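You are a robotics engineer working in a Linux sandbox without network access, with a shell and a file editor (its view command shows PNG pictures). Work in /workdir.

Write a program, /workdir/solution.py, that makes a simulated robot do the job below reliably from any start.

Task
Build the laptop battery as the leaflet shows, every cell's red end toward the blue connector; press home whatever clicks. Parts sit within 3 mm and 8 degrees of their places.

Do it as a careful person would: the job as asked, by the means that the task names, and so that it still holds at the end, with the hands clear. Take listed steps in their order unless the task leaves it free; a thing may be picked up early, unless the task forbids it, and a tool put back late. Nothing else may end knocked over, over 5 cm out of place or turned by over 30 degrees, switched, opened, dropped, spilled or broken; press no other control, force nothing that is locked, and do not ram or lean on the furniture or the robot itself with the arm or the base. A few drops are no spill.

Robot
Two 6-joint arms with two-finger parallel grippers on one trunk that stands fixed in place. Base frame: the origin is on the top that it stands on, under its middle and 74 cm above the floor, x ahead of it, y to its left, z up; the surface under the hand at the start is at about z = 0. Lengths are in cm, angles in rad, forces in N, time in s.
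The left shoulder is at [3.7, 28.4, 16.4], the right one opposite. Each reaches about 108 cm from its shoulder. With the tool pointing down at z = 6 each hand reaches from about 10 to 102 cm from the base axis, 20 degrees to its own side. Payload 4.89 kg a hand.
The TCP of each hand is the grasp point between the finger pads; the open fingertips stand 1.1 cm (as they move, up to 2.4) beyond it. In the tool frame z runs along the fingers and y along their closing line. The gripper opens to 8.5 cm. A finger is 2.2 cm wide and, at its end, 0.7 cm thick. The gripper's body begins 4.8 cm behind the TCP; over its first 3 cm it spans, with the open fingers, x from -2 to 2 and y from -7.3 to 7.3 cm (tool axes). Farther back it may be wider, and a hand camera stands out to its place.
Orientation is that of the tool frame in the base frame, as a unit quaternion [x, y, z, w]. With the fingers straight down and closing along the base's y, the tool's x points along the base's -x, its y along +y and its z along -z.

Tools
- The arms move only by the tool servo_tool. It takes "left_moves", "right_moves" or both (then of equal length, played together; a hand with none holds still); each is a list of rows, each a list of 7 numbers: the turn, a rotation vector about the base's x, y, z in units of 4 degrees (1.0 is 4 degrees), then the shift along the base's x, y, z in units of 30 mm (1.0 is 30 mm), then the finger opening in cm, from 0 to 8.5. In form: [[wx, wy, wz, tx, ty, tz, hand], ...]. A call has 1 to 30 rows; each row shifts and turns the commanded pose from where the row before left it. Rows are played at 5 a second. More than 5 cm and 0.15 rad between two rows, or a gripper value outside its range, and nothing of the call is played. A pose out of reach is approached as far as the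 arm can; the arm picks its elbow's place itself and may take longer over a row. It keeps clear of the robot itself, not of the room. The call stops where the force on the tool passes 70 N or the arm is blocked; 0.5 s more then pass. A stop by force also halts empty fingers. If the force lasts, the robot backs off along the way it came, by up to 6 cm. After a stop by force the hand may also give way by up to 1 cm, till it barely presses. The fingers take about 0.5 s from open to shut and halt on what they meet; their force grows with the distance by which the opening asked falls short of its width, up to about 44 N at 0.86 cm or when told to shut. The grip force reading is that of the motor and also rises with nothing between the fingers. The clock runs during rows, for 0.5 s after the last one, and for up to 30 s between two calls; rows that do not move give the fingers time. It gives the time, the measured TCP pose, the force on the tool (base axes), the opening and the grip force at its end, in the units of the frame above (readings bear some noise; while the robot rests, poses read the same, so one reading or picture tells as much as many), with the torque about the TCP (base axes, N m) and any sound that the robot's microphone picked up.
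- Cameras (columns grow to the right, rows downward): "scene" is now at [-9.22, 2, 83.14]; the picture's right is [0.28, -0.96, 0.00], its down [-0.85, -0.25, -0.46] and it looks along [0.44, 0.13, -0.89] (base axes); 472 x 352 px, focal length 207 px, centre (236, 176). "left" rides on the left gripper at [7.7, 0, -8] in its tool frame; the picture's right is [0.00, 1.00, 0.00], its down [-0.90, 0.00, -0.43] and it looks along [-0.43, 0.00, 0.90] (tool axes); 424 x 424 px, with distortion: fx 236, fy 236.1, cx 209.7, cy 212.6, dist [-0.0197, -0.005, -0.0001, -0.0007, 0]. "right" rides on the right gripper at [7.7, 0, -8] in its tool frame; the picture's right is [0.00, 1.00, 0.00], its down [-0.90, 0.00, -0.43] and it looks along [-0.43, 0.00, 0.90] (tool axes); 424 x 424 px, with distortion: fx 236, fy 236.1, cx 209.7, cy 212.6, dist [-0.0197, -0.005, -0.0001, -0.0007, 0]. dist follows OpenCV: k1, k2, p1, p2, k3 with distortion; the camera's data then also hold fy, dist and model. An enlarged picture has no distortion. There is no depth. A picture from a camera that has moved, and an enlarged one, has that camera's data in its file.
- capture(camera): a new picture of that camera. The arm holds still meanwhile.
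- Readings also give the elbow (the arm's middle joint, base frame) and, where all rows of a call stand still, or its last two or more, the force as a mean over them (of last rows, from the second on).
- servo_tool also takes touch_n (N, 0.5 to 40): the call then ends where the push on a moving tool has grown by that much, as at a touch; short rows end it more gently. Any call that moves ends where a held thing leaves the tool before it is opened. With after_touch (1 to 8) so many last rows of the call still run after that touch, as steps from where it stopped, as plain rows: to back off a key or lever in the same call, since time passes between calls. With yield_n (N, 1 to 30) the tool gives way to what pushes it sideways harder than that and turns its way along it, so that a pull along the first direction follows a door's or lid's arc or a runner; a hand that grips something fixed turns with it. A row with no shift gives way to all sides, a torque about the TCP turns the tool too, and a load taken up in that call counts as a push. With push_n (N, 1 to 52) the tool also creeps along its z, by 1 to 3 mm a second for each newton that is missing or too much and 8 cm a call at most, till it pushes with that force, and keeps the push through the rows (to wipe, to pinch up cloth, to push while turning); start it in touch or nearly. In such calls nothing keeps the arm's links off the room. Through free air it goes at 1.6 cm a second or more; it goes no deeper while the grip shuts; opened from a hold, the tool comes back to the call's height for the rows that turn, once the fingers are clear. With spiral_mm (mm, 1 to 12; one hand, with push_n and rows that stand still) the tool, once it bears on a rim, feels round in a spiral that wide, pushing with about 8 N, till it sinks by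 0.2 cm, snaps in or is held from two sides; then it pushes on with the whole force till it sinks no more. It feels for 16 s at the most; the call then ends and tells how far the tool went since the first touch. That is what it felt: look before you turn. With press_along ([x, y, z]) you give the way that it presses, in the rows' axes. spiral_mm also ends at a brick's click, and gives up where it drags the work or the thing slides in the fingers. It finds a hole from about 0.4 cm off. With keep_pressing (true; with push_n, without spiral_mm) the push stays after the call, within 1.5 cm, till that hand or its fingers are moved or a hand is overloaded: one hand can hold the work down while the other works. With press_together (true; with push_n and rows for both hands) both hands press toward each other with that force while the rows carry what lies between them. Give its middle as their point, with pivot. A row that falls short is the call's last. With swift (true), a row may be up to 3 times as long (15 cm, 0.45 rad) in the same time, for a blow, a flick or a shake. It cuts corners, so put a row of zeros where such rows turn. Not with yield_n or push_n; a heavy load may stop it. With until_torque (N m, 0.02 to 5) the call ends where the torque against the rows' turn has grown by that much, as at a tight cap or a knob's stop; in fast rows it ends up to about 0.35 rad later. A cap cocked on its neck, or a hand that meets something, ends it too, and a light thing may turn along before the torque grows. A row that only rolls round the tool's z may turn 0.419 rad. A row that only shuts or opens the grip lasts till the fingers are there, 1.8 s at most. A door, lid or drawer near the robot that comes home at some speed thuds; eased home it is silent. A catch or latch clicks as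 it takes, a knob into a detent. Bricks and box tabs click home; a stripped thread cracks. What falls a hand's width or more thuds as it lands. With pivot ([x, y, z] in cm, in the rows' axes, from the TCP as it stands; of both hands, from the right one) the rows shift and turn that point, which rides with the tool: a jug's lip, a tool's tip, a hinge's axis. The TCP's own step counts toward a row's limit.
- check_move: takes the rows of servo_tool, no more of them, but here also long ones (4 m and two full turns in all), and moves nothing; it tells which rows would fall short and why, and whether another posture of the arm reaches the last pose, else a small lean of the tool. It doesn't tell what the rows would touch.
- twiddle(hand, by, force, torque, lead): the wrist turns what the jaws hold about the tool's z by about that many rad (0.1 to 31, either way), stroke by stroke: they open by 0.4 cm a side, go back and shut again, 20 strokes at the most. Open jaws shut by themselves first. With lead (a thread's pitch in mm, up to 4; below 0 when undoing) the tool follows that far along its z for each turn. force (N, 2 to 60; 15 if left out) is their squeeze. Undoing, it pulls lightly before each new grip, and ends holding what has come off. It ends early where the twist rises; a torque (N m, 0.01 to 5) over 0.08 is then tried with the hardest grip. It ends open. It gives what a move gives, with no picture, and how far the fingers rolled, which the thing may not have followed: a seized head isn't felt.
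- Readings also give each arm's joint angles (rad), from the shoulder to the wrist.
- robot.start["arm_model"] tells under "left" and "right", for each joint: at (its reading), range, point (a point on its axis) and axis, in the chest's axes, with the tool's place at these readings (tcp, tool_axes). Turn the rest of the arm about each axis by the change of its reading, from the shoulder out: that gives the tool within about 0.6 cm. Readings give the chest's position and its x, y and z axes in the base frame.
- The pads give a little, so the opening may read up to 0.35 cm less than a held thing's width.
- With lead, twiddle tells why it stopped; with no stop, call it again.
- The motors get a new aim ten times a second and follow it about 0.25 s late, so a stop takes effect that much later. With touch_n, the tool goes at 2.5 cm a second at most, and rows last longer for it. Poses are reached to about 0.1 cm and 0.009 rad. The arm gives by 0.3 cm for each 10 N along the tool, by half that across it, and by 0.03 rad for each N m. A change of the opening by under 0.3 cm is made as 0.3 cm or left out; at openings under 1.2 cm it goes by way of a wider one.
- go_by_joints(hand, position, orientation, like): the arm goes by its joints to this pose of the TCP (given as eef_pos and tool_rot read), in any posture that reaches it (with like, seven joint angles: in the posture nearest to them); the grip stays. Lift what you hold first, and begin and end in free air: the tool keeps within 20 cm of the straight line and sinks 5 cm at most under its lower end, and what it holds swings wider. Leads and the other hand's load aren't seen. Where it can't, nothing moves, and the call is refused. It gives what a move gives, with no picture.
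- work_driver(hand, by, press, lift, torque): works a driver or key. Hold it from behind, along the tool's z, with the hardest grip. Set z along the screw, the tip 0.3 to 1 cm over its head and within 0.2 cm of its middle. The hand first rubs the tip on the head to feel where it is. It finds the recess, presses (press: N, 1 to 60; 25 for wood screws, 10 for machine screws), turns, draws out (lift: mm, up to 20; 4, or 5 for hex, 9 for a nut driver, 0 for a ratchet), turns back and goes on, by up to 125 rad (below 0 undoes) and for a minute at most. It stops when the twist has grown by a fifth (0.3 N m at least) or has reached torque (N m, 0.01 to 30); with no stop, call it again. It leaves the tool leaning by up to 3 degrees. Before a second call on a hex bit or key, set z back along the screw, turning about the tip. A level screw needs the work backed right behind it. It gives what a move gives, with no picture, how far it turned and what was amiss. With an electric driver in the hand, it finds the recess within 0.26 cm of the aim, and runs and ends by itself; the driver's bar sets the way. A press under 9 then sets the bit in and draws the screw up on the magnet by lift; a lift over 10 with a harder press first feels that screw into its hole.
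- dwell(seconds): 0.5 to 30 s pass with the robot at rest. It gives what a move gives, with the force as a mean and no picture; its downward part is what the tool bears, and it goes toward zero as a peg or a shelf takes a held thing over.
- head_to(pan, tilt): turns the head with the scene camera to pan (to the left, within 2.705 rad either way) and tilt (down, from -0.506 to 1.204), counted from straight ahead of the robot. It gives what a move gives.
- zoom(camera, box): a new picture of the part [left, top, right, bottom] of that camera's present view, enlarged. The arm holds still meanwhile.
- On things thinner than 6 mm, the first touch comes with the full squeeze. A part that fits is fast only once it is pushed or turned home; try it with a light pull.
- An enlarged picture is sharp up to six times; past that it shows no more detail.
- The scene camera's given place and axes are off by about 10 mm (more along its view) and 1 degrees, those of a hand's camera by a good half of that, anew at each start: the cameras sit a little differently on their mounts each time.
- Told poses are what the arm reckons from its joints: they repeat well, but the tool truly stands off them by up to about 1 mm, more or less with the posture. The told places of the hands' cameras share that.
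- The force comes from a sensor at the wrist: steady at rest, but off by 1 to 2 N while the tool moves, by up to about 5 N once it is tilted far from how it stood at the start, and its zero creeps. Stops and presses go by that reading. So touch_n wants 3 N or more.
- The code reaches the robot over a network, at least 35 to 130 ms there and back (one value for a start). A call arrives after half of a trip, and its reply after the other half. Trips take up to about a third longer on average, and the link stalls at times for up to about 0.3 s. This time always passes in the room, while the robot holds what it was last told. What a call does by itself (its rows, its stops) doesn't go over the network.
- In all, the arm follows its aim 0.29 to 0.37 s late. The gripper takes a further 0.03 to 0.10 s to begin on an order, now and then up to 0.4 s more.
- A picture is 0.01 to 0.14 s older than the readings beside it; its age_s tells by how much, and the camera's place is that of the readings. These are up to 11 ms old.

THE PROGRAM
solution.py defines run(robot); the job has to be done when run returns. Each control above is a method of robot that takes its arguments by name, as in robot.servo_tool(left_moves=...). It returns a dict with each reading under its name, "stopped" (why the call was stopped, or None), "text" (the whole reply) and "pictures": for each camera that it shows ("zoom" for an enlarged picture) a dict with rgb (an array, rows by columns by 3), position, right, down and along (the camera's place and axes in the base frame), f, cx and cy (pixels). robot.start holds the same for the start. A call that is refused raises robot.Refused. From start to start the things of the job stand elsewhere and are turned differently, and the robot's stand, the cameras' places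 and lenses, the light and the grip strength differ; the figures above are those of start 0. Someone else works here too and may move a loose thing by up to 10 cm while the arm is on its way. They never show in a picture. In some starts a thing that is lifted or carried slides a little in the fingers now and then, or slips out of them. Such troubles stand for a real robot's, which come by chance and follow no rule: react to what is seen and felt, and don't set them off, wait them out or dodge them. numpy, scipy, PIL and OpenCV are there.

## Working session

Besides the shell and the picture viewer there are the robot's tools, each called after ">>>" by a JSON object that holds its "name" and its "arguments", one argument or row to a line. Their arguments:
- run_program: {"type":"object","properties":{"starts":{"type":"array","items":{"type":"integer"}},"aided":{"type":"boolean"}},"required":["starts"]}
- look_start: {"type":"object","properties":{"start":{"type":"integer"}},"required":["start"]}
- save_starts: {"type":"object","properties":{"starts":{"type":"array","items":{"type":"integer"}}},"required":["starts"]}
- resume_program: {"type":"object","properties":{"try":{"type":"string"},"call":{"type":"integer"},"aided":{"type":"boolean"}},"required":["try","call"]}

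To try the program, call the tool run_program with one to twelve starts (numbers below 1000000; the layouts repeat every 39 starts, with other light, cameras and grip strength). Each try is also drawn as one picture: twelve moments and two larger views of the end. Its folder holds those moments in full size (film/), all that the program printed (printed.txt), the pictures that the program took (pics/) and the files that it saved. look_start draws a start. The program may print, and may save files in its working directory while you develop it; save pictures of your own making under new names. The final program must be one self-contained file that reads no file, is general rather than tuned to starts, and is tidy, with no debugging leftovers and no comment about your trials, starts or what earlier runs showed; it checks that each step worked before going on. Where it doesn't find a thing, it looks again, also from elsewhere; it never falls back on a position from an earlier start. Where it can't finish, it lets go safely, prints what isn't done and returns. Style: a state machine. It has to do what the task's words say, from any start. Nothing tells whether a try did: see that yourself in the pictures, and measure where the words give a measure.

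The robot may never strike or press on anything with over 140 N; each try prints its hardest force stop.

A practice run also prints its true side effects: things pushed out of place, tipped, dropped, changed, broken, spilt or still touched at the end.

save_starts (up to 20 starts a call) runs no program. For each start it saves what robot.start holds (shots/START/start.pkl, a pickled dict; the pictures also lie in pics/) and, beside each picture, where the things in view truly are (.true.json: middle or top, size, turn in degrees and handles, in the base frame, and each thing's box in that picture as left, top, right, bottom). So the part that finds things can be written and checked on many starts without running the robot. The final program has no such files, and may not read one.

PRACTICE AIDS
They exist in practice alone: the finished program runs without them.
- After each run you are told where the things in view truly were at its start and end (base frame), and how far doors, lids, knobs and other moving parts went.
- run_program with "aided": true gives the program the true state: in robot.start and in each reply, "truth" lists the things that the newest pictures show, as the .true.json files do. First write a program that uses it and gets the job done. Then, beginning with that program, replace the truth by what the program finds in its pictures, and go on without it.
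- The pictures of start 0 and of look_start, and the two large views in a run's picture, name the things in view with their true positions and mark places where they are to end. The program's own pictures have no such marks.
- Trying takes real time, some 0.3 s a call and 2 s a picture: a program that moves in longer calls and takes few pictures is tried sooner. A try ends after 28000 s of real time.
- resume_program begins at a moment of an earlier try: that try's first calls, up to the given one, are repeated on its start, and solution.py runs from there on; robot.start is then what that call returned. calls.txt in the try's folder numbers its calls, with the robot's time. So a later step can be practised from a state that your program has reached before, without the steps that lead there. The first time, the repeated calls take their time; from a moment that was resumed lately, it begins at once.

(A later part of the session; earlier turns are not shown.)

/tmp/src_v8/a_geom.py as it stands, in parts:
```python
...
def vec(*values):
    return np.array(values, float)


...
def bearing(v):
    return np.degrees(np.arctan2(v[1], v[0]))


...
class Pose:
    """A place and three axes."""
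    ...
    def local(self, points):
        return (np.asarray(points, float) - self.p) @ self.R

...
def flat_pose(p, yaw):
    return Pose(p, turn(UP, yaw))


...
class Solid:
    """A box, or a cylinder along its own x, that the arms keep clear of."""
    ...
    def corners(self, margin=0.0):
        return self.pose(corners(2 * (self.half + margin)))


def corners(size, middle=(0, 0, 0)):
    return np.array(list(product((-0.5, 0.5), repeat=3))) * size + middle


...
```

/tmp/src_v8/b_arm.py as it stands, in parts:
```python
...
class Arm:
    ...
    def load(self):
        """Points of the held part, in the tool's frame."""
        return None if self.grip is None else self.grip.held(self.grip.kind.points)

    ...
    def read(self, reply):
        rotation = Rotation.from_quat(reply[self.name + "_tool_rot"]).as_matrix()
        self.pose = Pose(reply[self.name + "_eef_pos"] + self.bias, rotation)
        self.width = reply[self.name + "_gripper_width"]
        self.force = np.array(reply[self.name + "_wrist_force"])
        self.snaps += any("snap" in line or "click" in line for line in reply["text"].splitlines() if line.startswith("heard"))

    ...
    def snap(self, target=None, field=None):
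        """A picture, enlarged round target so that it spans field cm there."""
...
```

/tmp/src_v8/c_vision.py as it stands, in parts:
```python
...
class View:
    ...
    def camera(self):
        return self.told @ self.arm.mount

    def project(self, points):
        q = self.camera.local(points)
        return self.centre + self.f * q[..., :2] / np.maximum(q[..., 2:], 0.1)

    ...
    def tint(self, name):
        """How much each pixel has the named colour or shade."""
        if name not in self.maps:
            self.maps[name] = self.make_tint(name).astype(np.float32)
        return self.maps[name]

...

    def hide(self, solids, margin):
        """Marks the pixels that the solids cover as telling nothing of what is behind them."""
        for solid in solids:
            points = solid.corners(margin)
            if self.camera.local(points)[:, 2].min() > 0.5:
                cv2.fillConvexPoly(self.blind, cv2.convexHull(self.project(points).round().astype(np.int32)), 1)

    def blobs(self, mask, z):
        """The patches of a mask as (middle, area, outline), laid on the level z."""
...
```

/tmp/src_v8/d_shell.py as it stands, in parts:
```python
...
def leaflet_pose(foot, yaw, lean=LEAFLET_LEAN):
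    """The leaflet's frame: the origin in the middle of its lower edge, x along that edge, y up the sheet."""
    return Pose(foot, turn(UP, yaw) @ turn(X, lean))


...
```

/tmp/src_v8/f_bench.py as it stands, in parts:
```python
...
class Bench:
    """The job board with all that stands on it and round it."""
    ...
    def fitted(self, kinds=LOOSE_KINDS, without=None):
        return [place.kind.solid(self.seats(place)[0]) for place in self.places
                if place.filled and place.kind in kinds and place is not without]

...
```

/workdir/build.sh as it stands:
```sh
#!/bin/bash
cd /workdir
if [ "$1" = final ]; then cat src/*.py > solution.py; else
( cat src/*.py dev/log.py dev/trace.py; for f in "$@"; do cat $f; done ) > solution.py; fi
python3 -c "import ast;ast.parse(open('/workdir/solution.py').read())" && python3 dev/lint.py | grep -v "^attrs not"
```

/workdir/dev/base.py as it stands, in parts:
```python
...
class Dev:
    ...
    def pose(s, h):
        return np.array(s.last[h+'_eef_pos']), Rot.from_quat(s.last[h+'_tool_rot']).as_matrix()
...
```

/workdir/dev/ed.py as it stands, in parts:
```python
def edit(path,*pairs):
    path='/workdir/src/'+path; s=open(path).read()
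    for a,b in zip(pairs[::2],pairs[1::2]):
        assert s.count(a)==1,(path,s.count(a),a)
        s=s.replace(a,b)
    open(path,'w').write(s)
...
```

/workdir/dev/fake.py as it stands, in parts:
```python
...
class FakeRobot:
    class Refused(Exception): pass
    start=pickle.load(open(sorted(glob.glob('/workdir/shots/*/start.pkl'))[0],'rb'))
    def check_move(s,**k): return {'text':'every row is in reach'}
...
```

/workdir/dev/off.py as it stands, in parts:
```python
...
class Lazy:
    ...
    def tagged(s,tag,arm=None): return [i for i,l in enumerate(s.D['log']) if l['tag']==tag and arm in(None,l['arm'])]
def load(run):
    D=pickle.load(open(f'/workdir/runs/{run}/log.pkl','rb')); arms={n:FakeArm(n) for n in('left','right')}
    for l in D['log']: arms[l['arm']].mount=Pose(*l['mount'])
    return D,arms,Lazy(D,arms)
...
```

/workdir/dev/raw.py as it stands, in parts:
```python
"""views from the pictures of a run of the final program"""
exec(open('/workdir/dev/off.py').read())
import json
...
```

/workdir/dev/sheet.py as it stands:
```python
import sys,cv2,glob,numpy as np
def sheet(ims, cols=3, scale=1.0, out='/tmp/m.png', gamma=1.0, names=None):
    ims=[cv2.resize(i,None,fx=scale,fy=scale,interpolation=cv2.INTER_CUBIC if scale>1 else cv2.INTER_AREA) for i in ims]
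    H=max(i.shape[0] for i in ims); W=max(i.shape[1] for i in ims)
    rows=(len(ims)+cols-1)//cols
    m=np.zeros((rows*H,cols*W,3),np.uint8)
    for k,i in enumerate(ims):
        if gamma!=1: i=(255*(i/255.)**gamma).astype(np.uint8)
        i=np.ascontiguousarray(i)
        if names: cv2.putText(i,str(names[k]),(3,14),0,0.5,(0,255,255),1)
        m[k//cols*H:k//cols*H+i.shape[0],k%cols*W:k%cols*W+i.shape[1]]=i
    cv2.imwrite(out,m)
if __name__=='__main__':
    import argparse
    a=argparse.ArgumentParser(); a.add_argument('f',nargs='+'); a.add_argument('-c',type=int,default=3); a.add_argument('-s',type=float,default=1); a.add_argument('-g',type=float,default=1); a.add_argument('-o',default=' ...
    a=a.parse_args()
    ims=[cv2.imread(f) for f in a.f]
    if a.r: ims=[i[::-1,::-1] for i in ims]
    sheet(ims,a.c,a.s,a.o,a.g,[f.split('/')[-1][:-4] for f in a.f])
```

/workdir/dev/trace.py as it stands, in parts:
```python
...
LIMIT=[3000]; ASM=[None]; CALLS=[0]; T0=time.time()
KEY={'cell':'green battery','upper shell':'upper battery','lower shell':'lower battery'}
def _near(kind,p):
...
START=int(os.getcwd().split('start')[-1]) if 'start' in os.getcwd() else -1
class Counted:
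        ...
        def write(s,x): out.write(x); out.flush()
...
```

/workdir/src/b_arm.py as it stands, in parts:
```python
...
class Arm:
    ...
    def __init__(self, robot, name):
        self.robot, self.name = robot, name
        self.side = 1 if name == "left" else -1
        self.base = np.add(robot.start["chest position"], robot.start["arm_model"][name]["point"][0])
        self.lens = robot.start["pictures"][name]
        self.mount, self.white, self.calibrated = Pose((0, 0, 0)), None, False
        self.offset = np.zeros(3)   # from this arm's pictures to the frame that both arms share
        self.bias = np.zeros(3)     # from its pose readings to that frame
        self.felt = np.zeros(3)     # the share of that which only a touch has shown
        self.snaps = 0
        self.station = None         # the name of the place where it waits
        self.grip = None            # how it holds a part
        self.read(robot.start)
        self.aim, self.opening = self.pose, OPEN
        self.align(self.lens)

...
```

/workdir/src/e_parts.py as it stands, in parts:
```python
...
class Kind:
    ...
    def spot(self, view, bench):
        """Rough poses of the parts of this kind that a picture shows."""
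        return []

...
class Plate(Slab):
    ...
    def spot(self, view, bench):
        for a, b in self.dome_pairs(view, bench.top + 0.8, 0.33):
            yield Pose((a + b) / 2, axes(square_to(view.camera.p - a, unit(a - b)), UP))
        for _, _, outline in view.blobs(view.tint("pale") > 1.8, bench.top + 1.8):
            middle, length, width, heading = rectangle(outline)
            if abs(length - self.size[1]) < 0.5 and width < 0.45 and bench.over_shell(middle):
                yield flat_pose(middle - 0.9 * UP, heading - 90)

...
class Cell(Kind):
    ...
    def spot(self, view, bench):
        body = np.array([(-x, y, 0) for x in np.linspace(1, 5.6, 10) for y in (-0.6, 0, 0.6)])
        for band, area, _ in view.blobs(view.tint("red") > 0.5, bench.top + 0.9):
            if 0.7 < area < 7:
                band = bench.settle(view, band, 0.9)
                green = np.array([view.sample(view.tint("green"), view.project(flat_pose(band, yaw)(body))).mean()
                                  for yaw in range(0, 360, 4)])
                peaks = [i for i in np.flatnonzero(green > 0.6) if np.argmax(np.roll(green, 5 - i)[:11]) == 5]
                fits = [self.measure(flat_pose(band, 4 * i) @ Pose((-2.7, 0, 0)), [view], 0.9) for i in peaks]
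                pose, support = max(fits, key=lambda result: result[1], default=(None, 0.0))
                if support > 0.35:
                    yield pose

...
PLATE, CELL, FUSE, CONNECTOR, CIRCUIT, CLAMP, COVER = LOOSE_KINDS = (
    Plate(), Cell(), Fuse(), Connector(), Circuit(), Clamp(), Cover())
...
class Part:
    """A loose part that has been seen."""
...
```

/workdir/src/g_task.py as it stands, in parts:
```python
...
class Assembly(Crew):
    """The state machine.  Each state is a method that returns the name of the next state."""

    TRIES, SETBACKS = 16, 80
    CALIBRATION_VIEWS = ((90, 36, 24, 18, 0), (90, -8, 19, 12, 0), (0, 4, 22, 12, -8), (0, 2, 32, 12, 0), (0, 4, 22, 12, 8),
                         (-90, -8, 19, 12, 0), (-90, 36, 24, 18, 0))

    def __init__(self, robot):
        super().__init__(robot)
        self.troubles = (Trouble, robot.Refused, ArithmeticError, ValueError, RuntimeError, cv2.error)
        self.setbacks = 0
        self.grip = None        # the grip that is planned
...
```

```bash
cd /workdir && cat > dev/coverstat.py <<'E'
import glob,re,sys
for f in sorted(glob.glob('/workdir/runs/0[23]*/trace.txt')):
    if int(f.split('/')[-2][:3])<int(sys.argv[1]): continue
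    L=open(f).read().split('\n')
    i=next((i for i,l in enumerate(L) if l.startswith('[examine]') and 'upper shell' in l),None)
    if i is None: continue
    h=[re.findall(r'in shell \[(.*)\]',l)[0].split() for l in L[i:] if 'in shell' in l]
    fin=[l.split() for l in L if 'FINAL' in l]
    tilts=[x[-1] for x in fin if 'plate' in x or 'board' in x]; yaws=[x[-2] for x in fin if 'clamp' in x]
    print(f.split('/')[-2],len(h),' '.join(x[2] for x in h[:12]),'| tilts',' '.join(tilts),'| clamp yaw',' '.join(yaws), '| last xy',h[-1][:2] if h else '')
E
python3 dev/coverstat.py 24
```

```text
024_start3 2 0.95 0.16 | tilts 0 0 0 0 0 | clamp yaw 0.0 -1.0 0.0 | last xy ['-0.02', '-0.05']
024_start43 1 0.18 | tilts 0 0 0 0 180 | clamp yaw 0.0 0.0 0.0 | last xy ['-0.09', '0.04']
024_start9 1 0.12 | tilts 0 0 3 0 0 | clamp yaw 0.0 0.0 0.0 | last xy ['-0.03', '-0.01']
025_start41 2 0.72 0.17 | tilts 0 0 0 0 | clamp yaw 0.0 0.0 | last xy ['-0.09', '-0.01']
025_start44 4 0.93 0.99 0.99 0.2 | tilts 0 0 0 0 | clamp yaw 0.0 2.0 0.0 | last xy ['-0.05', '0.01']
025_start47 1 0.12 | tilts 0 0 0 0 0 | clamp yaw 0.0 0.0 0.0 | last xy ['-0.04', '0.']
025_start50 4 1.01 1.11 1.05 0.2 | tilts 0 6 0 | clamp yaw 0.0 0.0 0.0 | last xy ['-0.03', '0.02']
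027_start40 1 0.1 | tilts 0 0 0 0 138 | clamp yaw 0.0 0.0 0.0 | last xy ['-0.02', '0.02']
027_start45 6 0.94 1.01 0.97 0.97 0.91 0.1 | tilts 0 0 5 0 0 | clamp yaw 0.0 0.0 0.0 | last xy ['-0.06', '-0.03']
027_start49 2 0.96 0.11 | tilts 0 0 0 0 0 | clamp yaw 0.0 0.0 0.0 | last xy ['-0.02', '-0.04']
027_start52 1 0.17 | tilts 0 0 0 0 0 | clamp yaw 0.0 0.0 | last xy ['-0.', '0.01']
027_start53 6 0.91 1. 0.99 0.93 0.92 0.15 | tilts 0 0 0 0 | clamp yaw 0.0 0.0 0.0 | last xy ['-0.12', '-0.05']
027_start54 5 1.06 1.09 1.02 0.58 0.22 | tilts 0 0 0 0 9 | clamp yaw 0.0 0.0 0.0 | last xy ['-0.13', '0.03']
027_start55 9 0.97 1.04 0.94 0.96 0.53 1.16 0.97 0.86 0.16 | tilts 0 0 0 0 0 | clamp yaw 0.0 0.0 0.0 | last xy ['0.22', '-0.08']
027_start57 8 1.01 1.07 0.99 0.58 0.35 0.22 0.81 0.19 | tilts 0 0 0 0 10 | clamp yaw 0.0 0.0 0.0 | last xy ['-0.1', '-0.12']
027_start58 1 0.15 | tilts 0 0 0 0 0 | clamp yaw 0.0 0.0 | last xy ['-0.09', '-0.01']
027_start80 4 1.06 1.1 1.03 0.16 | tilts 0 0 0 0 0 | clamp yaw 0.0 0.0 | last xy ['-0.1', '-0.']
027_start83 2 0.89 0.08 | tilts 0 0 0 180 | clamp yaw 0.0 0.0 0.0 | last xy ['0.', '-0.04']
027_start89 1 0.14 | tilts 0 0 0 0 | clamp yaw 0.0 0.0 | last xy ['-0.01', '0.']
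029_start39 1 0.2 | tilts 0 0 0 0 0 | clamp yaw 0.0 0.0 0.0 | last xy ['-0.05', '0.04']
029_start40 4 0.9 0.97 0.9 0.12 | tilts 0 0 0 0 0 | clamp yaw 0.0 0.0 0.0 | last xy ['-0.07', '-0.']
029_start41 2 0.98 0.12 | tilts 0 0 0 0 0 | clamp yaw 0.0 0.0 0.0 | last xy ['-0.02', '-0.06']
029_start43 1 0.2 | tilts 0 0 0 0 0 | clamp yaw 0.0 -1.0 0.0 | last xy ['-0.04', '0.03']
029_start46 4 1.01 1.1 0.98 0.12 | tilts 0 0 0 0 0 | clamp yaw 0.0 0.0 0.0 | last xy ['-0.11', '-0.']
029_start48 1 0.14 | tilts 0 0 0 0 0 | clamp yaw 0.0 0.0 | last xy ['0.01', '0.01']
029_start49 1 0.15 | tilts 0 0 0 0 10 | clamp yaw 0.0 0.0 0.0 | last xy ['0.01', '0.06']
029_start51 5 1.02 1.08 1.05 1.01 0.17 | tilts 0 0 0 0 0 | clamp yaw 0.0 0.0 0.0 | last xy ['0.12', '-0.09']
029_start54 1 0.18 | tilts 0 0 0 0 0 | clamp yaw 0.0 0.0 0.0 | last xy ['-0.03', '0.03']
029_start56 1 0.11 | tilts 0 0 0 0 0 | clamp yaw 0.0 0.0 0.0 | last xy ['-0.07', '-0.03']
029_start57 1 0.13 | tilts 2 1 0 0 0 | clamp yaw 0.0 0.0 0.0 | last xy ['-0.07', '0.03']
030_start42 1 0.01 | tilts 0 0 0 0 0 | clamp yaw 0.0 -1.0 | last xy ['-0.1', '0.05']
030_start49 2 0.89 0.13 | tilts 0 0 0 0 0 | clamp yaw 0.0 0.0 0.0 | last xy ['0.', '-0.04']
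030_start57 1 0.14 | tilts 0 0 0 0 0 | clamp yaw 0.0 0.0 0.0 | last xy ['-0.08', '0.02']
030_start78 1 0.08 | tilts 0 0 0 0 0 | clamp yaw 0.0 1.0 | last xy ['-0.02', '0.']
030_start83 8 0.9 0.94 0.96 0.52 0.48 0.98 0.48 0.29 | tilts 0 0 0 0 0 | clamp yaw 0.0 0.0 0.0 | last xy ['-0.14', '-0.03']
030_start84 5 0.92 1.03 0.98 0.96 0.14 | tilts 0 0 0 0 0 | clamp yaw 0.0 0.0 0.0 | last xy ['0.04', '-0.05']
030_start86 1 0.1 | tilts 0 0 0 0 0 | clamp yaw 0.0 0.0 0.0 | last xy ['-0.05', '0.02']
030_start89 25 1. 1.08 1. 1.02 0.35 1.12 1.01 0.82 0.38 1.02 0.97 0.93 | tilts 0 0 0 0 0 | clamp yaw 0.0 0.0 0.0 | last xy ['-0.04', '0.']
030_start91 11 1.08 1.09 0.94 0.97 0.69 1.06 1.02 0.75 1.03 0.75 0.15 | tilts 0 0 0 0 0 | clamp yaw 0.0 0.0 0.0 | last xy ['-0.12', '0.05']
030_start92 1 0.12 | tilts  | clamp yaw  | last xy ['-0.06', '0.04']
030_start94 26 1.39 0.56 1.4 1.42 0.52 1.26 1.36 0.59 1.43 1.39 1.34 1.38 | tilts 2 0 0 0 0 | clamp yaw 0.0 0.0 0.0 | last xy ['-0.05', '-0.05']
030_start97 1 0.18 | tilts 0 0 0 0 0 | clamp yaw 0.0 0.0 0.0 | last xy ['-0.05', '0.01']
032_start26 1 0.22 | tilts 0 0 0 0 0 | clamp yaw -2.0 0.0 | last xy ['0.03', '0.04']
035_start22 1 0.17 | tilts  | clamp yaw  | last xy ['-0.01', '0.02']
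035_start26 2 0.94 0.19 | tilts  | clamp yaw  | last xy ['0.03', '-0.01']
035_start61 2 0.95 0.18 | tilts  | clamp yaw  | last xy ['0.07', '-0.07']
035_start65 6 1. 1.07 0.98 0.56 1.07 0.23 | tilts  | clamp yaw  | last xy ['-0.17', '0.04']
036_start118 1 0.1 | tilts 0 0 0 0 0 | clamp yaw 0.0 0.0 0.0 | last xy ['-0.', '0.03']
036_start121 11 0.84 1.12 0.64 1.01 1.05 0.93 0.74 0.91 0.63 0.89 0.18 | tilts 0 0 0 0 0 | clamp yaw 0.0 0.0 | last xy ['0.01', '0.1']
036_start123 1 0.15 | tilts 0 0 0 0 0 | clamp yaw 0.0 0.0 0.0 | last xy ['0.', '0.']
036_start126 2 0.71 0.14 | tilts 0 0 0 0 0 | clamp yaw 0.0 0.0 0.0 | last xy ['0.', '-0.02']
036_start127 1 0.16 | tilts 0 0 0 0 0 | clamp yaw 0.0 0.0 0.0 | last xy ['-0.05', '-0.01']
036_start132 3 1.05 1.08 0.15 | tilts 0 0 0 0 0 | clamp yaw 0.0 0.0 | last xy ['-0.03', '0.06']
036_start59 1 0.15 | tilts 0 0 0 0 0 | clamp yaw 0.0 0.0 | last xy ['-0.09', '-0.01']
036_start60 1 0.12 | tilts 1 0 0 0 0 | clamp yaw 0.0 -1.0 0.0 | last xy ['0.03', '0.03']
036_start62 7 0.95 1.07 0.63 0.98 0.97 0.95 0.14 | tilts 0 0 0 0 0 | clamp yaw 0.0 0.0 | last xy ['-0.05', '0.06']
036_start63 24 0.66 1.07 1.01 0.78 0.56 1.17 0.9 0.71 1.47 0.93 0.5 1.18 | tilts 0 7 0 0 0 | clamp yaw 0.0 6.0 0.0 | last xy ['0.11', '0.02']
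036_start66 3 0.93 1.01 0.15 | tilts 0 0 0 0 0 | clamp yaw 0.0 0.0 0.0 | last xy ['0.01', '0.03']
037_start103 1 0.06 | tilts 0 0 0 0 0 | clamp yaw 0.0 0.0 0.0 | last xy ['-0.03', '0.']
037_start64 6 0.96 0.74 0.67 0.55 1.07 0.16 | tilts 0 0 0 0 0 | clamp yaw 0.0 0.0 0.0 | last xy ['-0.11', '-0.03']
```

```bash
cd /workdir && grep -ln "checkpoint\|resume" dev/*.py; cat dev/log.py; cat dev/x_pcb.py dev/x_settle.py dev/x_drop.py | head -120; head -5 runs/036_start63/calls.txt | cut -c1-200; grep -n "" runs/036_start63/calls.txt | sed -n '968,990p' | cut -c1-160; ls runs/036_start63/pics | head
```

```text
dev/trace.py
dev/x_flat.py
dev/x_pcb.py


# ======== dev logging
import pickle, time
np.set_printoptions(precision=2, suppress=True, linewidth=220)
LOG = []; TAG = ['']; TRUTH = [[]]; NOW = [0]
_snap = Arm.snap
def snap(self, target=None, field=None):
    robot = self.robot; orig = robot.zoom; got = {}
    class P:
        def __getattr__(s, k): return getattr(robot, k)
        def zoom(s, **kw): got['r'] = orig(**kw); return got['r']
    self.robot = P()
    try: v = _snap(self, target, field)
    finally: self.robot = robot
    r = got['r']; TRUTH[0] = r.get('truth', []); pic = dict(r['pictures']['zoom'])
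    v.index = len(LOG)
    LOG.append(dict(tag=TAG[0], arm=self.name, pic=pic, tool=(self.pose.p, self.pose.R), width=self.width, truth=TRUTH[0], target=target, bias=self.bias, offset=self.offset,
                    mount=(self.mount.p, self.mount.R), white=self.white))
    return v
Arm.snap = snap
def save(**kw): pickle.dump(dict(log=LOG, **kw), open('log.pkl', 'wb'))
# dev: look at the channel and map its entry
ONCE=[]
def checkpoint(asm):
    if ONCE: return
    ONCE.append(1); b=asm.bench; arm=asm.right
    b.places=[p for p in b.places if p.kind is CIRCUIT]; b.places[0].upright=[]
    asm.sight_shell(arm); TAG[0]='channel'
    for u in (-6.9,-0.9,5.1):
        for zen,az in ((2,180),(40,180),(45,90 if u>0 else 270)):
            t=b.shell((u,2.3,0.6))
            if asm.look(arm,t,15,zen,az,0 if zen>5 else 30):
                v=arm.snap(t,2.6); print('   CH',u,zen,az,v.index)
    FITS.append(dict(state='shellpose',kind='s',pose=(b.shell.p,b.shell.R),views=[]))
def feel_in(self,seat):
    arm,bench,kind=self.arm,self.bench,self.place.kind
    def gap_at(along,across,around=0):
        goal=arm.grip.tool_at(seat.shifted(bench.shell.R@vec(along,across,0))@spin(UP,around))
        over=goal.raised(1.15)
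        arm.move(arm.aim.raised(np.clip(over.p[2]-arm.aim.p[2],0,1.5)),over,step=0.7); arm.settle()
        if _feel(arm,goal.raised(0.25),4): arm.play([arm.aim.raised(0.03)])
        print('   MAP',along,across,around,(bench.shell@self.place.seat).local(arm.part_pose.p),'F',arm.force,'w',arm.width)
    for ac in np.arange(-0.2,0.36,0.05): gap_at(0,ac)
    self.check_hold()
    for al in (-0.4,-0.3,-0.2,-0.1,0.1,0.2,0.3,0.4): gap_at(al,0.07)
    self.check_hold()
    arm.move(arm.aim.raised(3))
    raise KeyboardInterrupt
Crew.feel_in=feel_in
def run(robot):
    arm=Arm(robot,'right'); rng=np.random.default_rng(0)
    for base in (vec(34,12,8),vec(30,-3,8)):
        goal=Pose(base,turn(UP,90)@DOWN)
        arm.move(arm.aim.raised(max(0,15-arm.aim.p[2])),goal.raised(6)); 
        for k in range(5):
            a=rng.uniform(0,360); d=(2,0.12,0.12,2,0.12)[k]
            arm.move(goal.shifted(turn(UP,a)@X*d).raised(0.6),step=0.7)
            arm.move(goal.raised(0.6),goal,step=0.7)
            s='%3d %s'%(a,arm.pose.p-goal.p)
            for i in range(3):
                e=goal.p-arm.pose.p
                arm.play([arm.aim.shifted(e*(1,1,0))]); arm.aim=goal
                s+=' %s'%(arm.pose.p-goal.p)[:2]
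            arm.feel(goal.raised(-0.4)); s+=' | down %s'%(arm.pose.p-goal.raised(-0.4).p)
            arm.play([arm.aim]*3); s+=' rest %s'%(arm.pose.p-goal.raised(-0.4).p)
            print(s)
# dev: let parts fall on the way to their places
RNG=np.random.default_rng(START+SEED if 'SEED' in globals() else START); DROPPED=set(); PROB={'contact plate':0.4,'cell':0.3,'thermal fuse':0.7,'connector':0.7,'protection board':0.7,'cell clamp':0.5,'upper shell':0.7}
_move=Arm.move
def dmove(self,*stops,opening=None,step=4.0):
    asm=ASM[0]
    if TAG[0]=='insert' and self.grip and step==2.5 and id(asm.place) not in DROPPED:
        DROPPED.add(id(asm.place))
        if RNG.random()<PROB[self.grip.kind.name]:
            poses=self.trail(self.aim,list(stops),step=step)
            back=int(RNG.choice([0,0,1,2,3,4]))
            n=max(1,len(poses)-back)
            if n>1: self.play(poses[:n-1])
            self.opening=min(8.5,self.grip.width+0.9)
            try: self.play([poses[n-1]]*3)
            except Trouble: pass
            print('DROP %s back %d at'%(self.grip.kind.name,back),asm.bench.shell.local(self.part_pose.p))
            raise Trouble('the part slipped out of the fingers')
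    return _move(self,*stops,opening=opening,step=step)
Arm.move=dmove
LIMIT[0]=3600
1 3.1 s servo_tool
2 5.7 s servo_tool
3 5.8 s zoom
4 5.9 s zoom
5 6.0 s zoom
968:968 1228.1 s servo_tool
969:969 1228.1 s zoom
970:970 1228.4 s check_move
971:971 1230.6 s servo_tool
972:972 1230.7 s zoom
973:973 1231.0 s check_move
974:974 1233.3 s servo_tool
975:975 1233.4 s zoom
976:976 1233.5 s check_move
977:977 1235.3 s servo_tool
978:978 1235.3 s zoom
979:979 1235.9 s check_move
980:980 1239.1 s servo_tool
981:981 1239.2 s zoom
982:982 1240.5 s servo_tool
983:983 1243.1 s servo_tool
984:984 1245.1 s servo_tool
985:985 1246.9 s servo_tool
986:986 1248.2 s servo_tool
987:987 1248.4 s check_move
988:988 1250.3 s servo_tool
989:989 1250.4 s zoom
990:990 1252.0 s servo_tool
000_left.json
000_left.png
000_right.json
000_right.png
000_scene.json
000_scene.png
004_zoom.json
004_zoom.png
005_zoom.json
005_zoom.png
```

```bash
cd /workdir && cat > /tmp/a.py <<'E'
import pickle,glob,numpy as np
for f in sorted(glob.glob('/workdir/runs/03[67]*/log.pkl')):
    D=pickle.load(open(f,'rb')); first={}; last={}
    for l in D['log']:
        for t in l['truth']:
            for k in ('plate','protection','clamp','fuse','connector'):
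                if k in t['name']:
                    key=(k,round(t['centre'][1]/1.5))
                    inshell=any('lower battery' in s['name'] and abs(s['centre'][0]-t['centre'][0])<3 and abs(s['centre'][1]-t['centre'][1])<12.5 for s in l['truth'])
                    if inshell: last[key]=t['yaw']
                    elif l['tag']=='take_stock': first[key]=t['yaw']
    print(f.split('/')[-2],'first',{k:[int(v) for (kk,_),v in sorted(first.items()) if kk==k] for k in('plate','protection')},'last',{k[:5]:[int(v) for (kk,_),v in sorted(last.items()) if kk==k] for k in('plate','protection','clamp','fuse','connector')})
print([t for t in D['log'][22]['truth']][:3])
E
python3 /tmp/a.py; ls pics | head -30
```

```text
036_start118 first {'plate': [-90, -90, -90, -90], 'protection': [-90]} last {'plate': [-90, -90, -90, -90], 'prote': [-90], 'clamp': [-90, -90, -90], 'fuse': [90], 'conne': [-90]}
036_start121 first {'plate': [-90, -90, -90, -90], 'protection': [-90]} last {'plate': [-90, -91, -91, -90, -90], 'prote': [-90], 'clamp': [-90, -90, -90], 'fuse': [-90], 'conne': [-90]}
036_start123 first {'plate': [-90, -90, -90, -90], 'protection': [-90]} last {'plate': [-90, -90, -90, -89, -90], 'prote': [-90], 'clamp': [-90, -90, -90], 'fuse': [-90], 'conne': [-90]}
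036_start126 first {'plate': [-90, -90, -90, -90], 'protection': [-90]} last {'plate': [-90, -90, -90, -90, -89], 'prote': [-90], 'clamp': [-90, -90, -90], 'fuse': [90], 'conne': [-90]}
036_start127 first {'plate': [-90, -90, -90, -90], 'protection': [-90]} last {'plate': [-90, -89, -89, -90, -90], 'prote': [-90], 'clamp': [-90, -90, -90], 'fuse': [90], 'conne': [90]}
036_start132 first {'plate': [-90, -90, -90, -90], 'protection': [-90]} last {'plate': [-90, -91, -88, -89], 'prote': [-90], 'clamp': [-90, -90, -90], 'fuse': [-90], 'conne': [-90]}
036_start59 first {'plate': [-90, -90, -90, -90], 'protection': [-90]} last {'plate': [-90, -89, -90, -90], 'prote': [-90], 'clamp': [-90, -91, -90], 'fuse': [-90], 'conne': [-90]}
036_start60 first {'plate': [-90, -90, -90, -90], 'protection': [-90]} last {'plate': [-90, -90, -90, -90], 'prote': [-90], 'clamp': [-90, -91, -90], 'fuse': [90], 'conne': [-90]}
036_start62 first {'plate': [-90, -90, -90, -90], 'protection': [-90]} last {'plate': [-90, -90, -90, -90], 'prote': [-90], 'clamp': [-90, -90, -90], 'fuse': [-90], 'conne': [-89]}
036_start63 first {'plate': [-90, -90, -90, -90], 'protection': [-90]} last {'plate': [-90, -89, -90, -89, -90], 'prote': [-90], 'clamp': [-90, -90, -84, -90], 'fuse': [90, 90], 'conne': [90, 90]}
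036_start64 first {'plate': [-90, -90, -90, -90], 'protection': [-90]} last {'plate': [-90, -90, -90, -90], 'prote': [], 'clamp': [], 'fuse': [], 'conne': []}
036_start66 first {'plate': [-90, -90, -90, -90], 'protection': [-90]} last {'plate': [-90, -90, -90, -90, -89], 'prote': [-90], 'clamp': [-90, -90, -90], 'fuse': [90], 'conne': [-90]}
037_start103 first {'plate': [-90, -90, -90, -90], 'protection': [-90]} last {'plate': [-90, -90, -90, -90, -90], 'prote': [-90], 'clamp': [-90, -90, -90], 'fuse': [90], 'conne': [90]}
037_start64 first {'plate': [-90, -90, -90, -90], 'protection': [-90]} last {'plate': [-90, -89, -88, -90, -90], 'prote': [-90], 'clamp': [-90, -90, -90], 'fuse': [91], 'conne': [90]}
[{'name': 'contact plate', 'centre': [28.3, -7.0, 1.9], 'size': [0.3, 4.6, 1.8], 'yaw': -90.0, 'tilt': 0, 'foot_top_z': [1.0, 2.8]}, {'name': 'contact plate', 'centre': [28.3, -10.8, 1.9], 'size': [0.3, 4.6, 1.8], 'yaw': -90.0, 'tilt': 0, 'foot_top_z': [1.0, 2.8]}, {'name': 'contact plate', 'centre': [28.3, -14.6, 1.9], 'size': [0.3, 4.6, 1.8], 'yaw': -90.0, 'tilt': 0, 'foot_top_z': [1.0, 2.8]}]
```

```bash
cd /workdir && cat > dev/mkresume.py <<'E'
"""writes /tmp/x_resume.py, which takes up the given tries at a place; args: run:filled:call ..."""
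exec(open('/workdir/dev/off.py').read())
import re,json
out={}
for arg in sys.argv[1:]:
    run,filled,call=arg.split(':'); filled,call=int(filled),int(call)
    D=pickle.load(open(f'/workdir/runs/{run}/log.pkl','rb')); L=open(f'/workdir/runs/{run}/trace.txt').read()
    upto=L[:L.index('call=%d '%call)]
    nums=lambda s:[float(x) for x in s.split()]
    arms={}
    for n in('left','right'):
        l=[l for l in D['log'] if l['arm']==n][-1]
        trim=re.findall(r'trim %s \[(.*?)\]'%n,L)
        arms[n]=dict(mount=[l['mount'][0].tolist(),l['mount'][1].tolist()],white=l['white'].tolist(),offset=l['offset'].tolist(),felt=nums(trim[0]) if trim else [0,0,0])
    shells=re.findall(r'shell v\d+ \[(.*?)\] y(\S+)',upto)
    board=re.findall(r'mount left .*?\] rms \S+ \[(.*?)\] y(\S+)',L)[0]
    parts=[(t['name'],t['centre'],t['yaw']) for l in D['log'] if l['tag']=='take_stock' for t in l['truth'] if 'upper battery' in t['name']][:1]
    out[int(run.split('start')[1])]=dict(arms=arms,filled=filled,shell=(nums(shells[-1][0]),float(shells[-1][1])),board=(nums(board[0]),float(board[1])),leaflet=nums(re.findall(r'leaflet \[(.*?)\]',L)[0]),parts=parts)
model=pickle.load(open(sorted(glob.glob('/workdir/shots/*/start.pkl'))[0],'rb'))['arm_model']
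open('/tmp/x_resume.py','w').write('''
RESUME=%r
def resumed(self):
    S=RESUME[START]
    b=self.bench=Bench(flat_pose(*S['board'])); b.shell=flat_pose(*S['shell'])
    b.leaflet,b.leaflet_width=leaflet_pose(vec(*S['leaflet']),-90),46
    for p in b.places[:S['filled']]: p.filled=True
    for p in b.places[:S['filled']+1]: p.upright=[]
    b.parts=[Part(COVER,flat_pose(c,y)) for n,c,y in S['parts']]
    for arm in self.arms:
        A=S['arms'][arm.name]; arm.mount=Pose(*A['mount']); arm.white=np.array(A['white'],np.float32); arm.offset=np.array(A['offset']); arm.felt=np.array(A['felt']); arm.calibrated=True
        arm.snap(); arm.opening=min(8.5,arm.width); arm.station='post' if arm.pose.p[2]>40 and arm.pose.p[2]<45 else 'overhead' if arm.pose.p[2]>55 else None
    return 'choose'
Assembly.survey=resumed
_run=run
def run(robot):
    class R:
        def __getattr__(s,k): return getattr(robot,k)
    r=R(); st=dict(robot.dwell(seconds=0.5)); st['arm_model']={n:{'point':[[6.0,42.0*s,0.0]]} for n,s in(('left',1),('right',-1))}
    st['pictures']={n:robot.capture(camera=n)['pictures'][n] for n in('left','right')}; r.start=st
    _run(r)
'''%out)
print(out.keys(), model['left']['point'][0])
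E
grep -n "examine.*upper shell" runs/036_start63/trace.txt runs/030_start94/trace.txt runs/036_start121/trace.txt runs/030_start89/trace.txt | cut -c1-140; python3 dev/mkresume.py 036_start64:9:495 036_start63:16:972 && ./build.sh /tmp/x_resume.py && cat > /tmp/x_one.py <<'E'
def after(asm,name,r):
    return 'end' if name=='check' else r
E
./build.sh /tmp/x_resume.py /tmp/x_one.py
```

```text
runs/036_start63/trace.txt:419:[examine] t=1231 call=972 upper shell [0. 0.]
runs/030_start94/trace.txt:385:[examine] t=1135 call=903 upper shell [0. 0.]
runs/030_start94/trace.txt:427:[examine] t=1368 call=1068 upper shell [0. 0.]
runs/036_start121/trace.txt:414:[examine] t=1239 call=959 upper shell [0. 0.]
runs/030_start89/trace.txt:385:[examine] t=1216 call=1002 upper shell [0. 0.]
runs/030_start89/trace.txt:427:[examine] t=1436 call=1159 upper shell [0. 0.]
dict_keys([64, 63]) [6.0, 42.0, 0.0]
unused globals []
attrs never used []
lines 2506 longest 145
unused globals []
attrs never used []
lines 2506 longest 145
```

>>> {"name": "resume_program", "arguments": {
  "try": "036_start64",
  "call": 495,
  "aided": true
}}

```text
start 64: the program ran to its end; ended at 859 s after 227 calls; force stops 0; side effects: none; picture: runs/038_start64/film.png
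truly, at the start (base frame, cm): green battery cell middle [43.6, 38.5, 1.9], turned 111.0 degrees; green battery cell middle [44.5, 27.2, 1.9], turned -68.0 degrees; cell clamp middle [36.5, -7.5, 2.0], turned -82.0 degrees; cell clamp middle [36.5, -12.7, 2.0], turned -100.0 degrees; cell clamp middle [36.5, -17.9, 2.0], turned -86.0 degrees; connector block middle [40.4, -4.0, 1.6], turned 47.0 degrees; thermal fuse middle [42.6, -31.4, 0.4], turned -30.0 degrees; upper battery shell middle [44.5, 10.5, 1.8], turned -90.0 degrees; battery leaflet middle [62.7, 11.2, 13.3], turned -90.0 degrees
truly, at the end (base frame, cm): contact plate middle [34.6, 21.6, 2.1], turned -90.0 degrees; contact plate middle [34.5, 14.7, 2.1], turned -90.0 degrees; contact plate middle [34.5, 7.9, 2.1], turned -90.0 degrees; contact plate middle [34.5, 1.0, 2.1], turned -90.0 degrees; green battery cell middle [33.4, 18.2, 2.1], turned -90.0 degrees; green battery cell middle [14.4, 40.5, 0.9], turned -104.0 degrees; green battery cell middle [33.4, 11.4, 2.1], turned -90.0 degrees; green battery cell middle [35.7, 18.2, 2.1], turned -90.0 degrees; green battery cell middle [35.7, 4.5, 2.1], turned -90.0 degrees; green battery cell middle [35.7, 11.4, 2.1], turned -90.0 degrees; protection board middle [26.8, 10.5, 2.0], turned -90.0 degrees; cell clamp middle [36.5, -7.5, 2.0], turned -82.0 degrees; cell clamp middle [36.5, -12.7, 2.0], turned -100.0 degrees; cell clamp middle [36.5, -17.9, 2.0], turned -86.0 degrees; connector block middle [40.4, -4.0, 1.6], turned 7.0 degrees; thermal fuse middle [42.6, -31.4, 0.4], turned -30.0 degrees
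real 709 s | 9 seen, off: ['3:plate[ 0.1 -0.   0. ] y0 t10'] | 10 notes: The cell is not where it was expected. | The cell is not where it was expected. | The cell at (6.0, -1.4) cm from the shell's middle could not be put in | Not done: cell at (6.0, -1.4) cm from the shell's middle; thermal fuse
```

```bash
cd /workdir && cut -c1-220 runs/038_start64/trace.txt | head -90
```

```text
[search] t=607 call=2 cell [ 5.97 -1.35]
   take_in v2 {'cell': 1, ' fuse': 1, 'ector': 1, 'board': 1, 'clamp': 3}
   take_in v3 {'cell': 1, ' fuse': 1, 'ector': 1, 'board': 1, 'clamp': 3}
   take_in v4 {' fuse': 1, 'board': 1, 'clamp': 2}
   NEW v4 cell [33.12 11.42  3.4 ] T[33.4, 11.4, 2.1] y-90 t0
   NEW v4 connector [40.41 -4.03  1.65] T[40.4, -4.0, 1.6] y7 t90
   NEW v4 cell clamp [36.47 -7.51  2.05] T[36.5, -7.5, 2.0] y-82 t0
[examine] t=622 call=13 cell [ 5.97 -1.35]
   shell v5 [34.78 10.52  1.05] y-90.16 d[-0.01  0.01] [34.8, 10.5, 2.2]
   recognise cell v[7, 8] #30 sup 0.57 [33.32 11.37  3.42] y-91.2 t14.3 R2[ 0.25 -0.    0.97] T[33.4, 11.4, 2.1] y-90 t0
   take_in v7 {' fuse': 1, 'board': 1, 'clamp': 2}
   plan left fit cost 0.8 open 2.90 roll -64 z[-0.   -0.08 -1.  ] 2.5s
[pick] t=635 call=28 
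   #39 cell v[9] sup 0.44 [33.41 11.38  3.42] y-90.4 t14.3 d[ 0.09  0.01 -0.  ] w[-0.  -0.   0.8] T[33.4, 11.4, 2.1] y-90 t0
   take w 0.00 (1.80) F [0.3 0.4 0.9]
pick: the fingers missed the cell
[recover] t=646 call=33 
   feel (20,) free left [ 0.02 -0.01 -0.08] F [ 0.1  0.5 -0.1] w 0.61 
[examine] t=649 call=35 cell [ 5.97 -1.35]
   shell v10 [34.78 10.54  1.05] y-89.99 d[-0.02 -0.01] [34.8, 10.5, 2.2]
   recognise cell v[12, 13] #57 sup 0.39 [33.29 11.32  4.18] y-91.2 t21.1 R2[0.36 0.   0.93] T[33.4, 11.4, 2.1] y-90 t0
   take_in v12 {' fuse': 1, 'board': 1, 'clamp': 2}
   plan left fit cost 0.4 open 2.90 roll -74 z[-0.01 -0.36 -0.93] 1.3s
[pick] t=659 call=48 
   #66 cell v[14] sup 0.29 [33.38 11.55  4.18] y-90.8 t21.1 d[ 0.09  0.23 -0.  ] w[-0.   0.   0.4] T[33.4, 11.4, 2.1] y-90 t0
pick: the cell seems to have moved
[recover] t=666 call=52 
   feel (20,) free left [-0.01  0.02  0.05] F [ 0.7  1.4 -0.3] w 3.52 
[examine] t=670 call=54 cell [ 5.97 -1.35]
   shell v15 [34.77 10.55  1.05] y-90.02 d[-0.01 -0.  ] [34.8, 10.5, 2.2]
   recognise cell v[17, 18] #83 sup 0.34 [33.3  11.43  4.02] y-91.3 t26.0 R2[0.44 0.   0.9 ] T[33.4, 11.4, 2.1] y-90 t0
The cell is not where it was expected.
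[search] t=679 call=66 cell [ 5.97 -1.35]
   take_in v19 {'cell': 1, ' fuse': 1, 'clamp': 2}
   NEW v19 protection board [26.81 10.6   2.  ] T[26.8, 10.5, 2.0] y-90 t0
   take_in v20 {' fuse': 1, 'clamp': 2}
   NEW v20 cell [35.11  4.26  3.64] T[35.7, 4.5, 2.1] y-90 t0
[examine] t=690 call=74 cell [ 5.97 -1.35]
   recognise cell v[21, 22] #112 sup 0.00 [35.11  4.26  3.64] y-89.5 t0.8 R2[-0.01  0.    1.  ] T[35.7, 4.5, 2.1] y-90 t0
The cell is not where it was expected.
[search] t=700 call=84 cell [ 5.97 -1.35]
   take_in v23 {'cell': 1, ' fuse': 1, 'clamp': 2}
   take_in v24 {'cell': 1, ' fuse': 1, 'clamp': 2}
   take_in v25 {' fuse': 1}
   NEW v25 cell [35.31  5.96  3.35] T[35.7, 4.5, 2.1] y-90 t0
   NEW v25 cell clamp [ 36.47 -12.67   2.05] T[36.5, -12.7, 2.0] y-100 t0
   NEW v25 cell clamp [ 36.47 -17.89   2.05] T[36.5, -17.9, 2.0] y-86 t0
[examine] t=717 call=97 cell [ 5.97 -1.35]
   recognise cell v[26, 27] #153 sup 0.00 [35.31  5.96  3.35] y86.9 t9.6 R2[-0.17 -0.    0.99] T[35.7, 4.5, 2.1] y-90 t0
The cell is not where it was expected.
[search] t=728 call=107 cell [ 5.97 -1.35]
   take_in v28 {' fuse': 1}
   NEW v28 cell [35.49 18.22  3.37] T[35.7, 18.2, 2.1] y-90 t0
[examine] t=735 call=112 cell [ 5.97 -1.35]
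   recognise cell v[29, 30] #172 sup 0.00 [35.49 18.22  3.37] y-87.7 t14.5 R2[-0.25  0.    0.97] T[35.7, 18.2, 2.1] y-90 t0
The cell is not where it was expected.
[search] t=743 call=120 cell [ 5.97 -1.35]
   take_in v31 {'cell': 1, ' fuse': 1}
   take_in v32 {'cell': 1, ' fuse': 1}
   take_in v33 {' fuse': 1}
   NEW v33 cell [33.1  12.74  3.33] T[33.4, 11.4, 2.1] y-90 t0
[examine] t=760 call=133 cell [ 5.97 -1.35]
   recognise cell v[34, 35] #212 sup 0.17 [33.26 12.59  5.14] y90.3 t1.7 R2[0.03 0.   1.  ] T[33.4, 11.4, 2.1] y-90 t0
The cell is not where it was expected.
[search] t=770 call=142 cell [ 5.97 -1.35]
   take_in v36 {'cell': 1, ' fuse': 1}
   take_in v37 {'cell': 1, ' fuse': 1}
   take_in v38 {'cell': 1, ' fuse': 1}
   take_in v39 {' fuse': 1}
   NEW v39 cell [33.08 11.39  3.36] T[33.4, 11.4, 2.1] y-90 t0
[examine] t=791 call=158 cell [ 5.97 -1.35]
   recognise cell v[40, 41] #256 sup 0.00 [33.08 11.39  3.36] y-90.3 t0.3 R2[ 0.01 -0.    1.  ] T[33.4, 11.4, 2.1] y-90 t0
The cell is not where it was expected.
[search] t=799 call=166 cell [ 5.97 -1.35]
   take_in v42 {'cell': 1, ' fuse': 1}
   take_in v43 {'cell': 1, ' fuse': 1}
   take_in v44 {'cell': 1, ' fuse': 1}
   take_in v45 {'cell': 1, ' fuse': 1}
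   take_in v46 {'cell': 1, ' fuse': 1}
   take_in v47 {'cell': 1, ' fuse': 1}
   take_in v48 {'cell': 1, ' fuse': 1, 'shell': -1}
   NEW v48 upper shell [44.7  14.41  1.47] T[44.5, 10.5, 1.8] y-90 t0
   take_in v49 {'cell': 1, ' fuse': 1, 'shell': -1}
   take_in v50 {'cell': 1, ' fuse': 1, 'shell': -1}
   take_in v51 {'cell': 1, ' fuse': 1, 'shell': -1}
   take_in v52 {'cell': 1, ' fuse': 1, 'shell': -1}
   take_in v53 {'cell': 1, ' fuse': 1, 'shell': -1}
   take_in v54 {' fuse': 1, 'shell': -1}
   NEW v54 cell [14.25 40.76  0.39] T[14.4, 40.5, 0.9] y-104 t180
[examine] t=827 call=197 cell [ 5.97 -1.35]
```

```bash
cd /workdir && cat > /tmp/e.py <<'E'
exec(open('/workdir/dev/ed.py').read())
edit('c_vision.py','''    def hide(self, solids, margin):
        """Marks the pixels that the solids cover as telling nothing of what is behind them."""
        for solid in solids:
            points = solid.corners(margin)
            if self.camera.local(points)[:, 2].min() > 0.5:
                cv2.fillConvexPoly(self.blind, cv2.convexHull(self.project(points).round().astype(np.int32)), 1)
''','''    def covered(self, solids, margin):
        """Which pixels the solids cover."""
        mask = np.zeros(self.grey.shape, np.uint8)
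        for solid in solids:
            points = solid.corners(margin)
            if self.camera.local(points)[:, 2].min() > 0.5:
                cv2.fillConvexPoly(mask, cv2.convexHull(self.project(points).round().astype(np.int32)), 1)
        return mask > 0

    def hide(self, solids, margin):
        """Marks the pixels that the solids cover as telling nothing of what is behind them."""
        self.blind[self.covered(solids, margin)] = 1
''')
edit('e_parts.py','''        for band, area, _ in view.blobs(view.tint("red") > 0.5, bench.top + 0.9):
''','''        fitted = [Solid(cell.pose @ Pose((2.7, 0, 0)), (1.1, 1.5, 1.5)) for cell in bench.fitted((self,))]
        for band, area, _ in view.blobs((view.tint("red") > 0.5) & ~view.covered(fitted, 0.3), bench.top + 0.9):
''')
edit('g_task.py','TRIES, SETBACKS = 16, 80','TRIES, SETBACKS = 24, 80')
E
python3 /tmp/e.py; cat > /tmp/a.py <<'E'
exec(open('/workdir/dev/off.py').read())
D,arms,V=load('038_start64')
b=Bench(flat_pose((34.78,10.52,1.05),-90))
for p in b.places[:9]: p.filled=True
for i in V.tagged('search'):
    v=V[i]; print(i,[(p.p.round(1),round(bearing(p.R[:,0]))) for p in CELL.spot(v,b)],end='; ')
E
python3 /tmp/a.py; tail -32 runs/038_start64/trace.txt | cut -c1-200 | head -24
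```

```text
2 []; 3 []; 4 []; 19 []; 20 []; 23 []; 24 []; 25 []; 28 []; 31 []; 32 []; 33 []; 36 []; 37 []; 38 []; 39 []; 42 []; 43 []; 44 []; 45 []; 46 []; 47 []; 48 []; 49 []; 50 []; 51 []; 52 []; 53 []; 54 [(array([14.3, 40.8,  0.4]), -106)];    take_in v43 {'cell': 1, ' fuse': 1}
   take_in v44 {'cell': 1, ' fuse': 1}
   take_in v45 {'cell': 1, ' fuse': 1}
   take_in v46 {'cell': 1, ' fuse': 1}
   take_in v47 {'cell': 1, ' fuse': 1}
   take_in v48 {'cell': 1, ' fuse': 1, 'shell': -1}
   NEW v48 upper shell [44.7  14.41  1.47] T[44.5, 10.5, 1.8] y-90 t0
   take_in v49 {'cell': 1, ' fuse': 1, 'shell': -1}
   take_in v50 {'cell': 1, ' fuse': 1, 'shell': -1}
   take_in v51 {'cell': 1, ' fuse': 1, 'shell': -1}
   take_in v52 {'cell': 1, ' fuse': 1, 'shell': -1}
   take_in v53 {'cell': 1, ' fuse': 1, 'shell': -1}
   take_in v54 {' fuse': 1, 'shell': -1}
   NEW v54 cell [14.25 40.76  0.39] T[14.4, 40.5, 0.9] y-104 t180
[examine] t=827 call=197 cell [ 5.97 -1.35]
   recognise cell v[55, 56] #329 sup 0.71 [14.33 40.48  0.97] y-104.1 t0.0 R2[ 0. -0.  1.] T[14.4, 40.5, 0.9] y-104 t180
   take_in v55 {' fuse': 1, 'ector': -1, 'shell': -1}
   NEW v55 connector [11.57 46.08  0.65] 
   plan right None 3.8s
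[clear_way] t=846 call=219 
The cell at (6.0, -1.4) cm from the shell's middle could not be put in.
[leave] t=846 call=219 
Not done: cell at (6.0, -1.4) cm from the shell's middle; thermal fuse at (10.9, -1.6) cm from the shell's middle; connector at (10.9, 0.6) cm from the shell's middle; protection board at (-0.9, 2.4) 
   FINAL 0 contact plate [0.07 0.05 0.  ] 0.0 0
```

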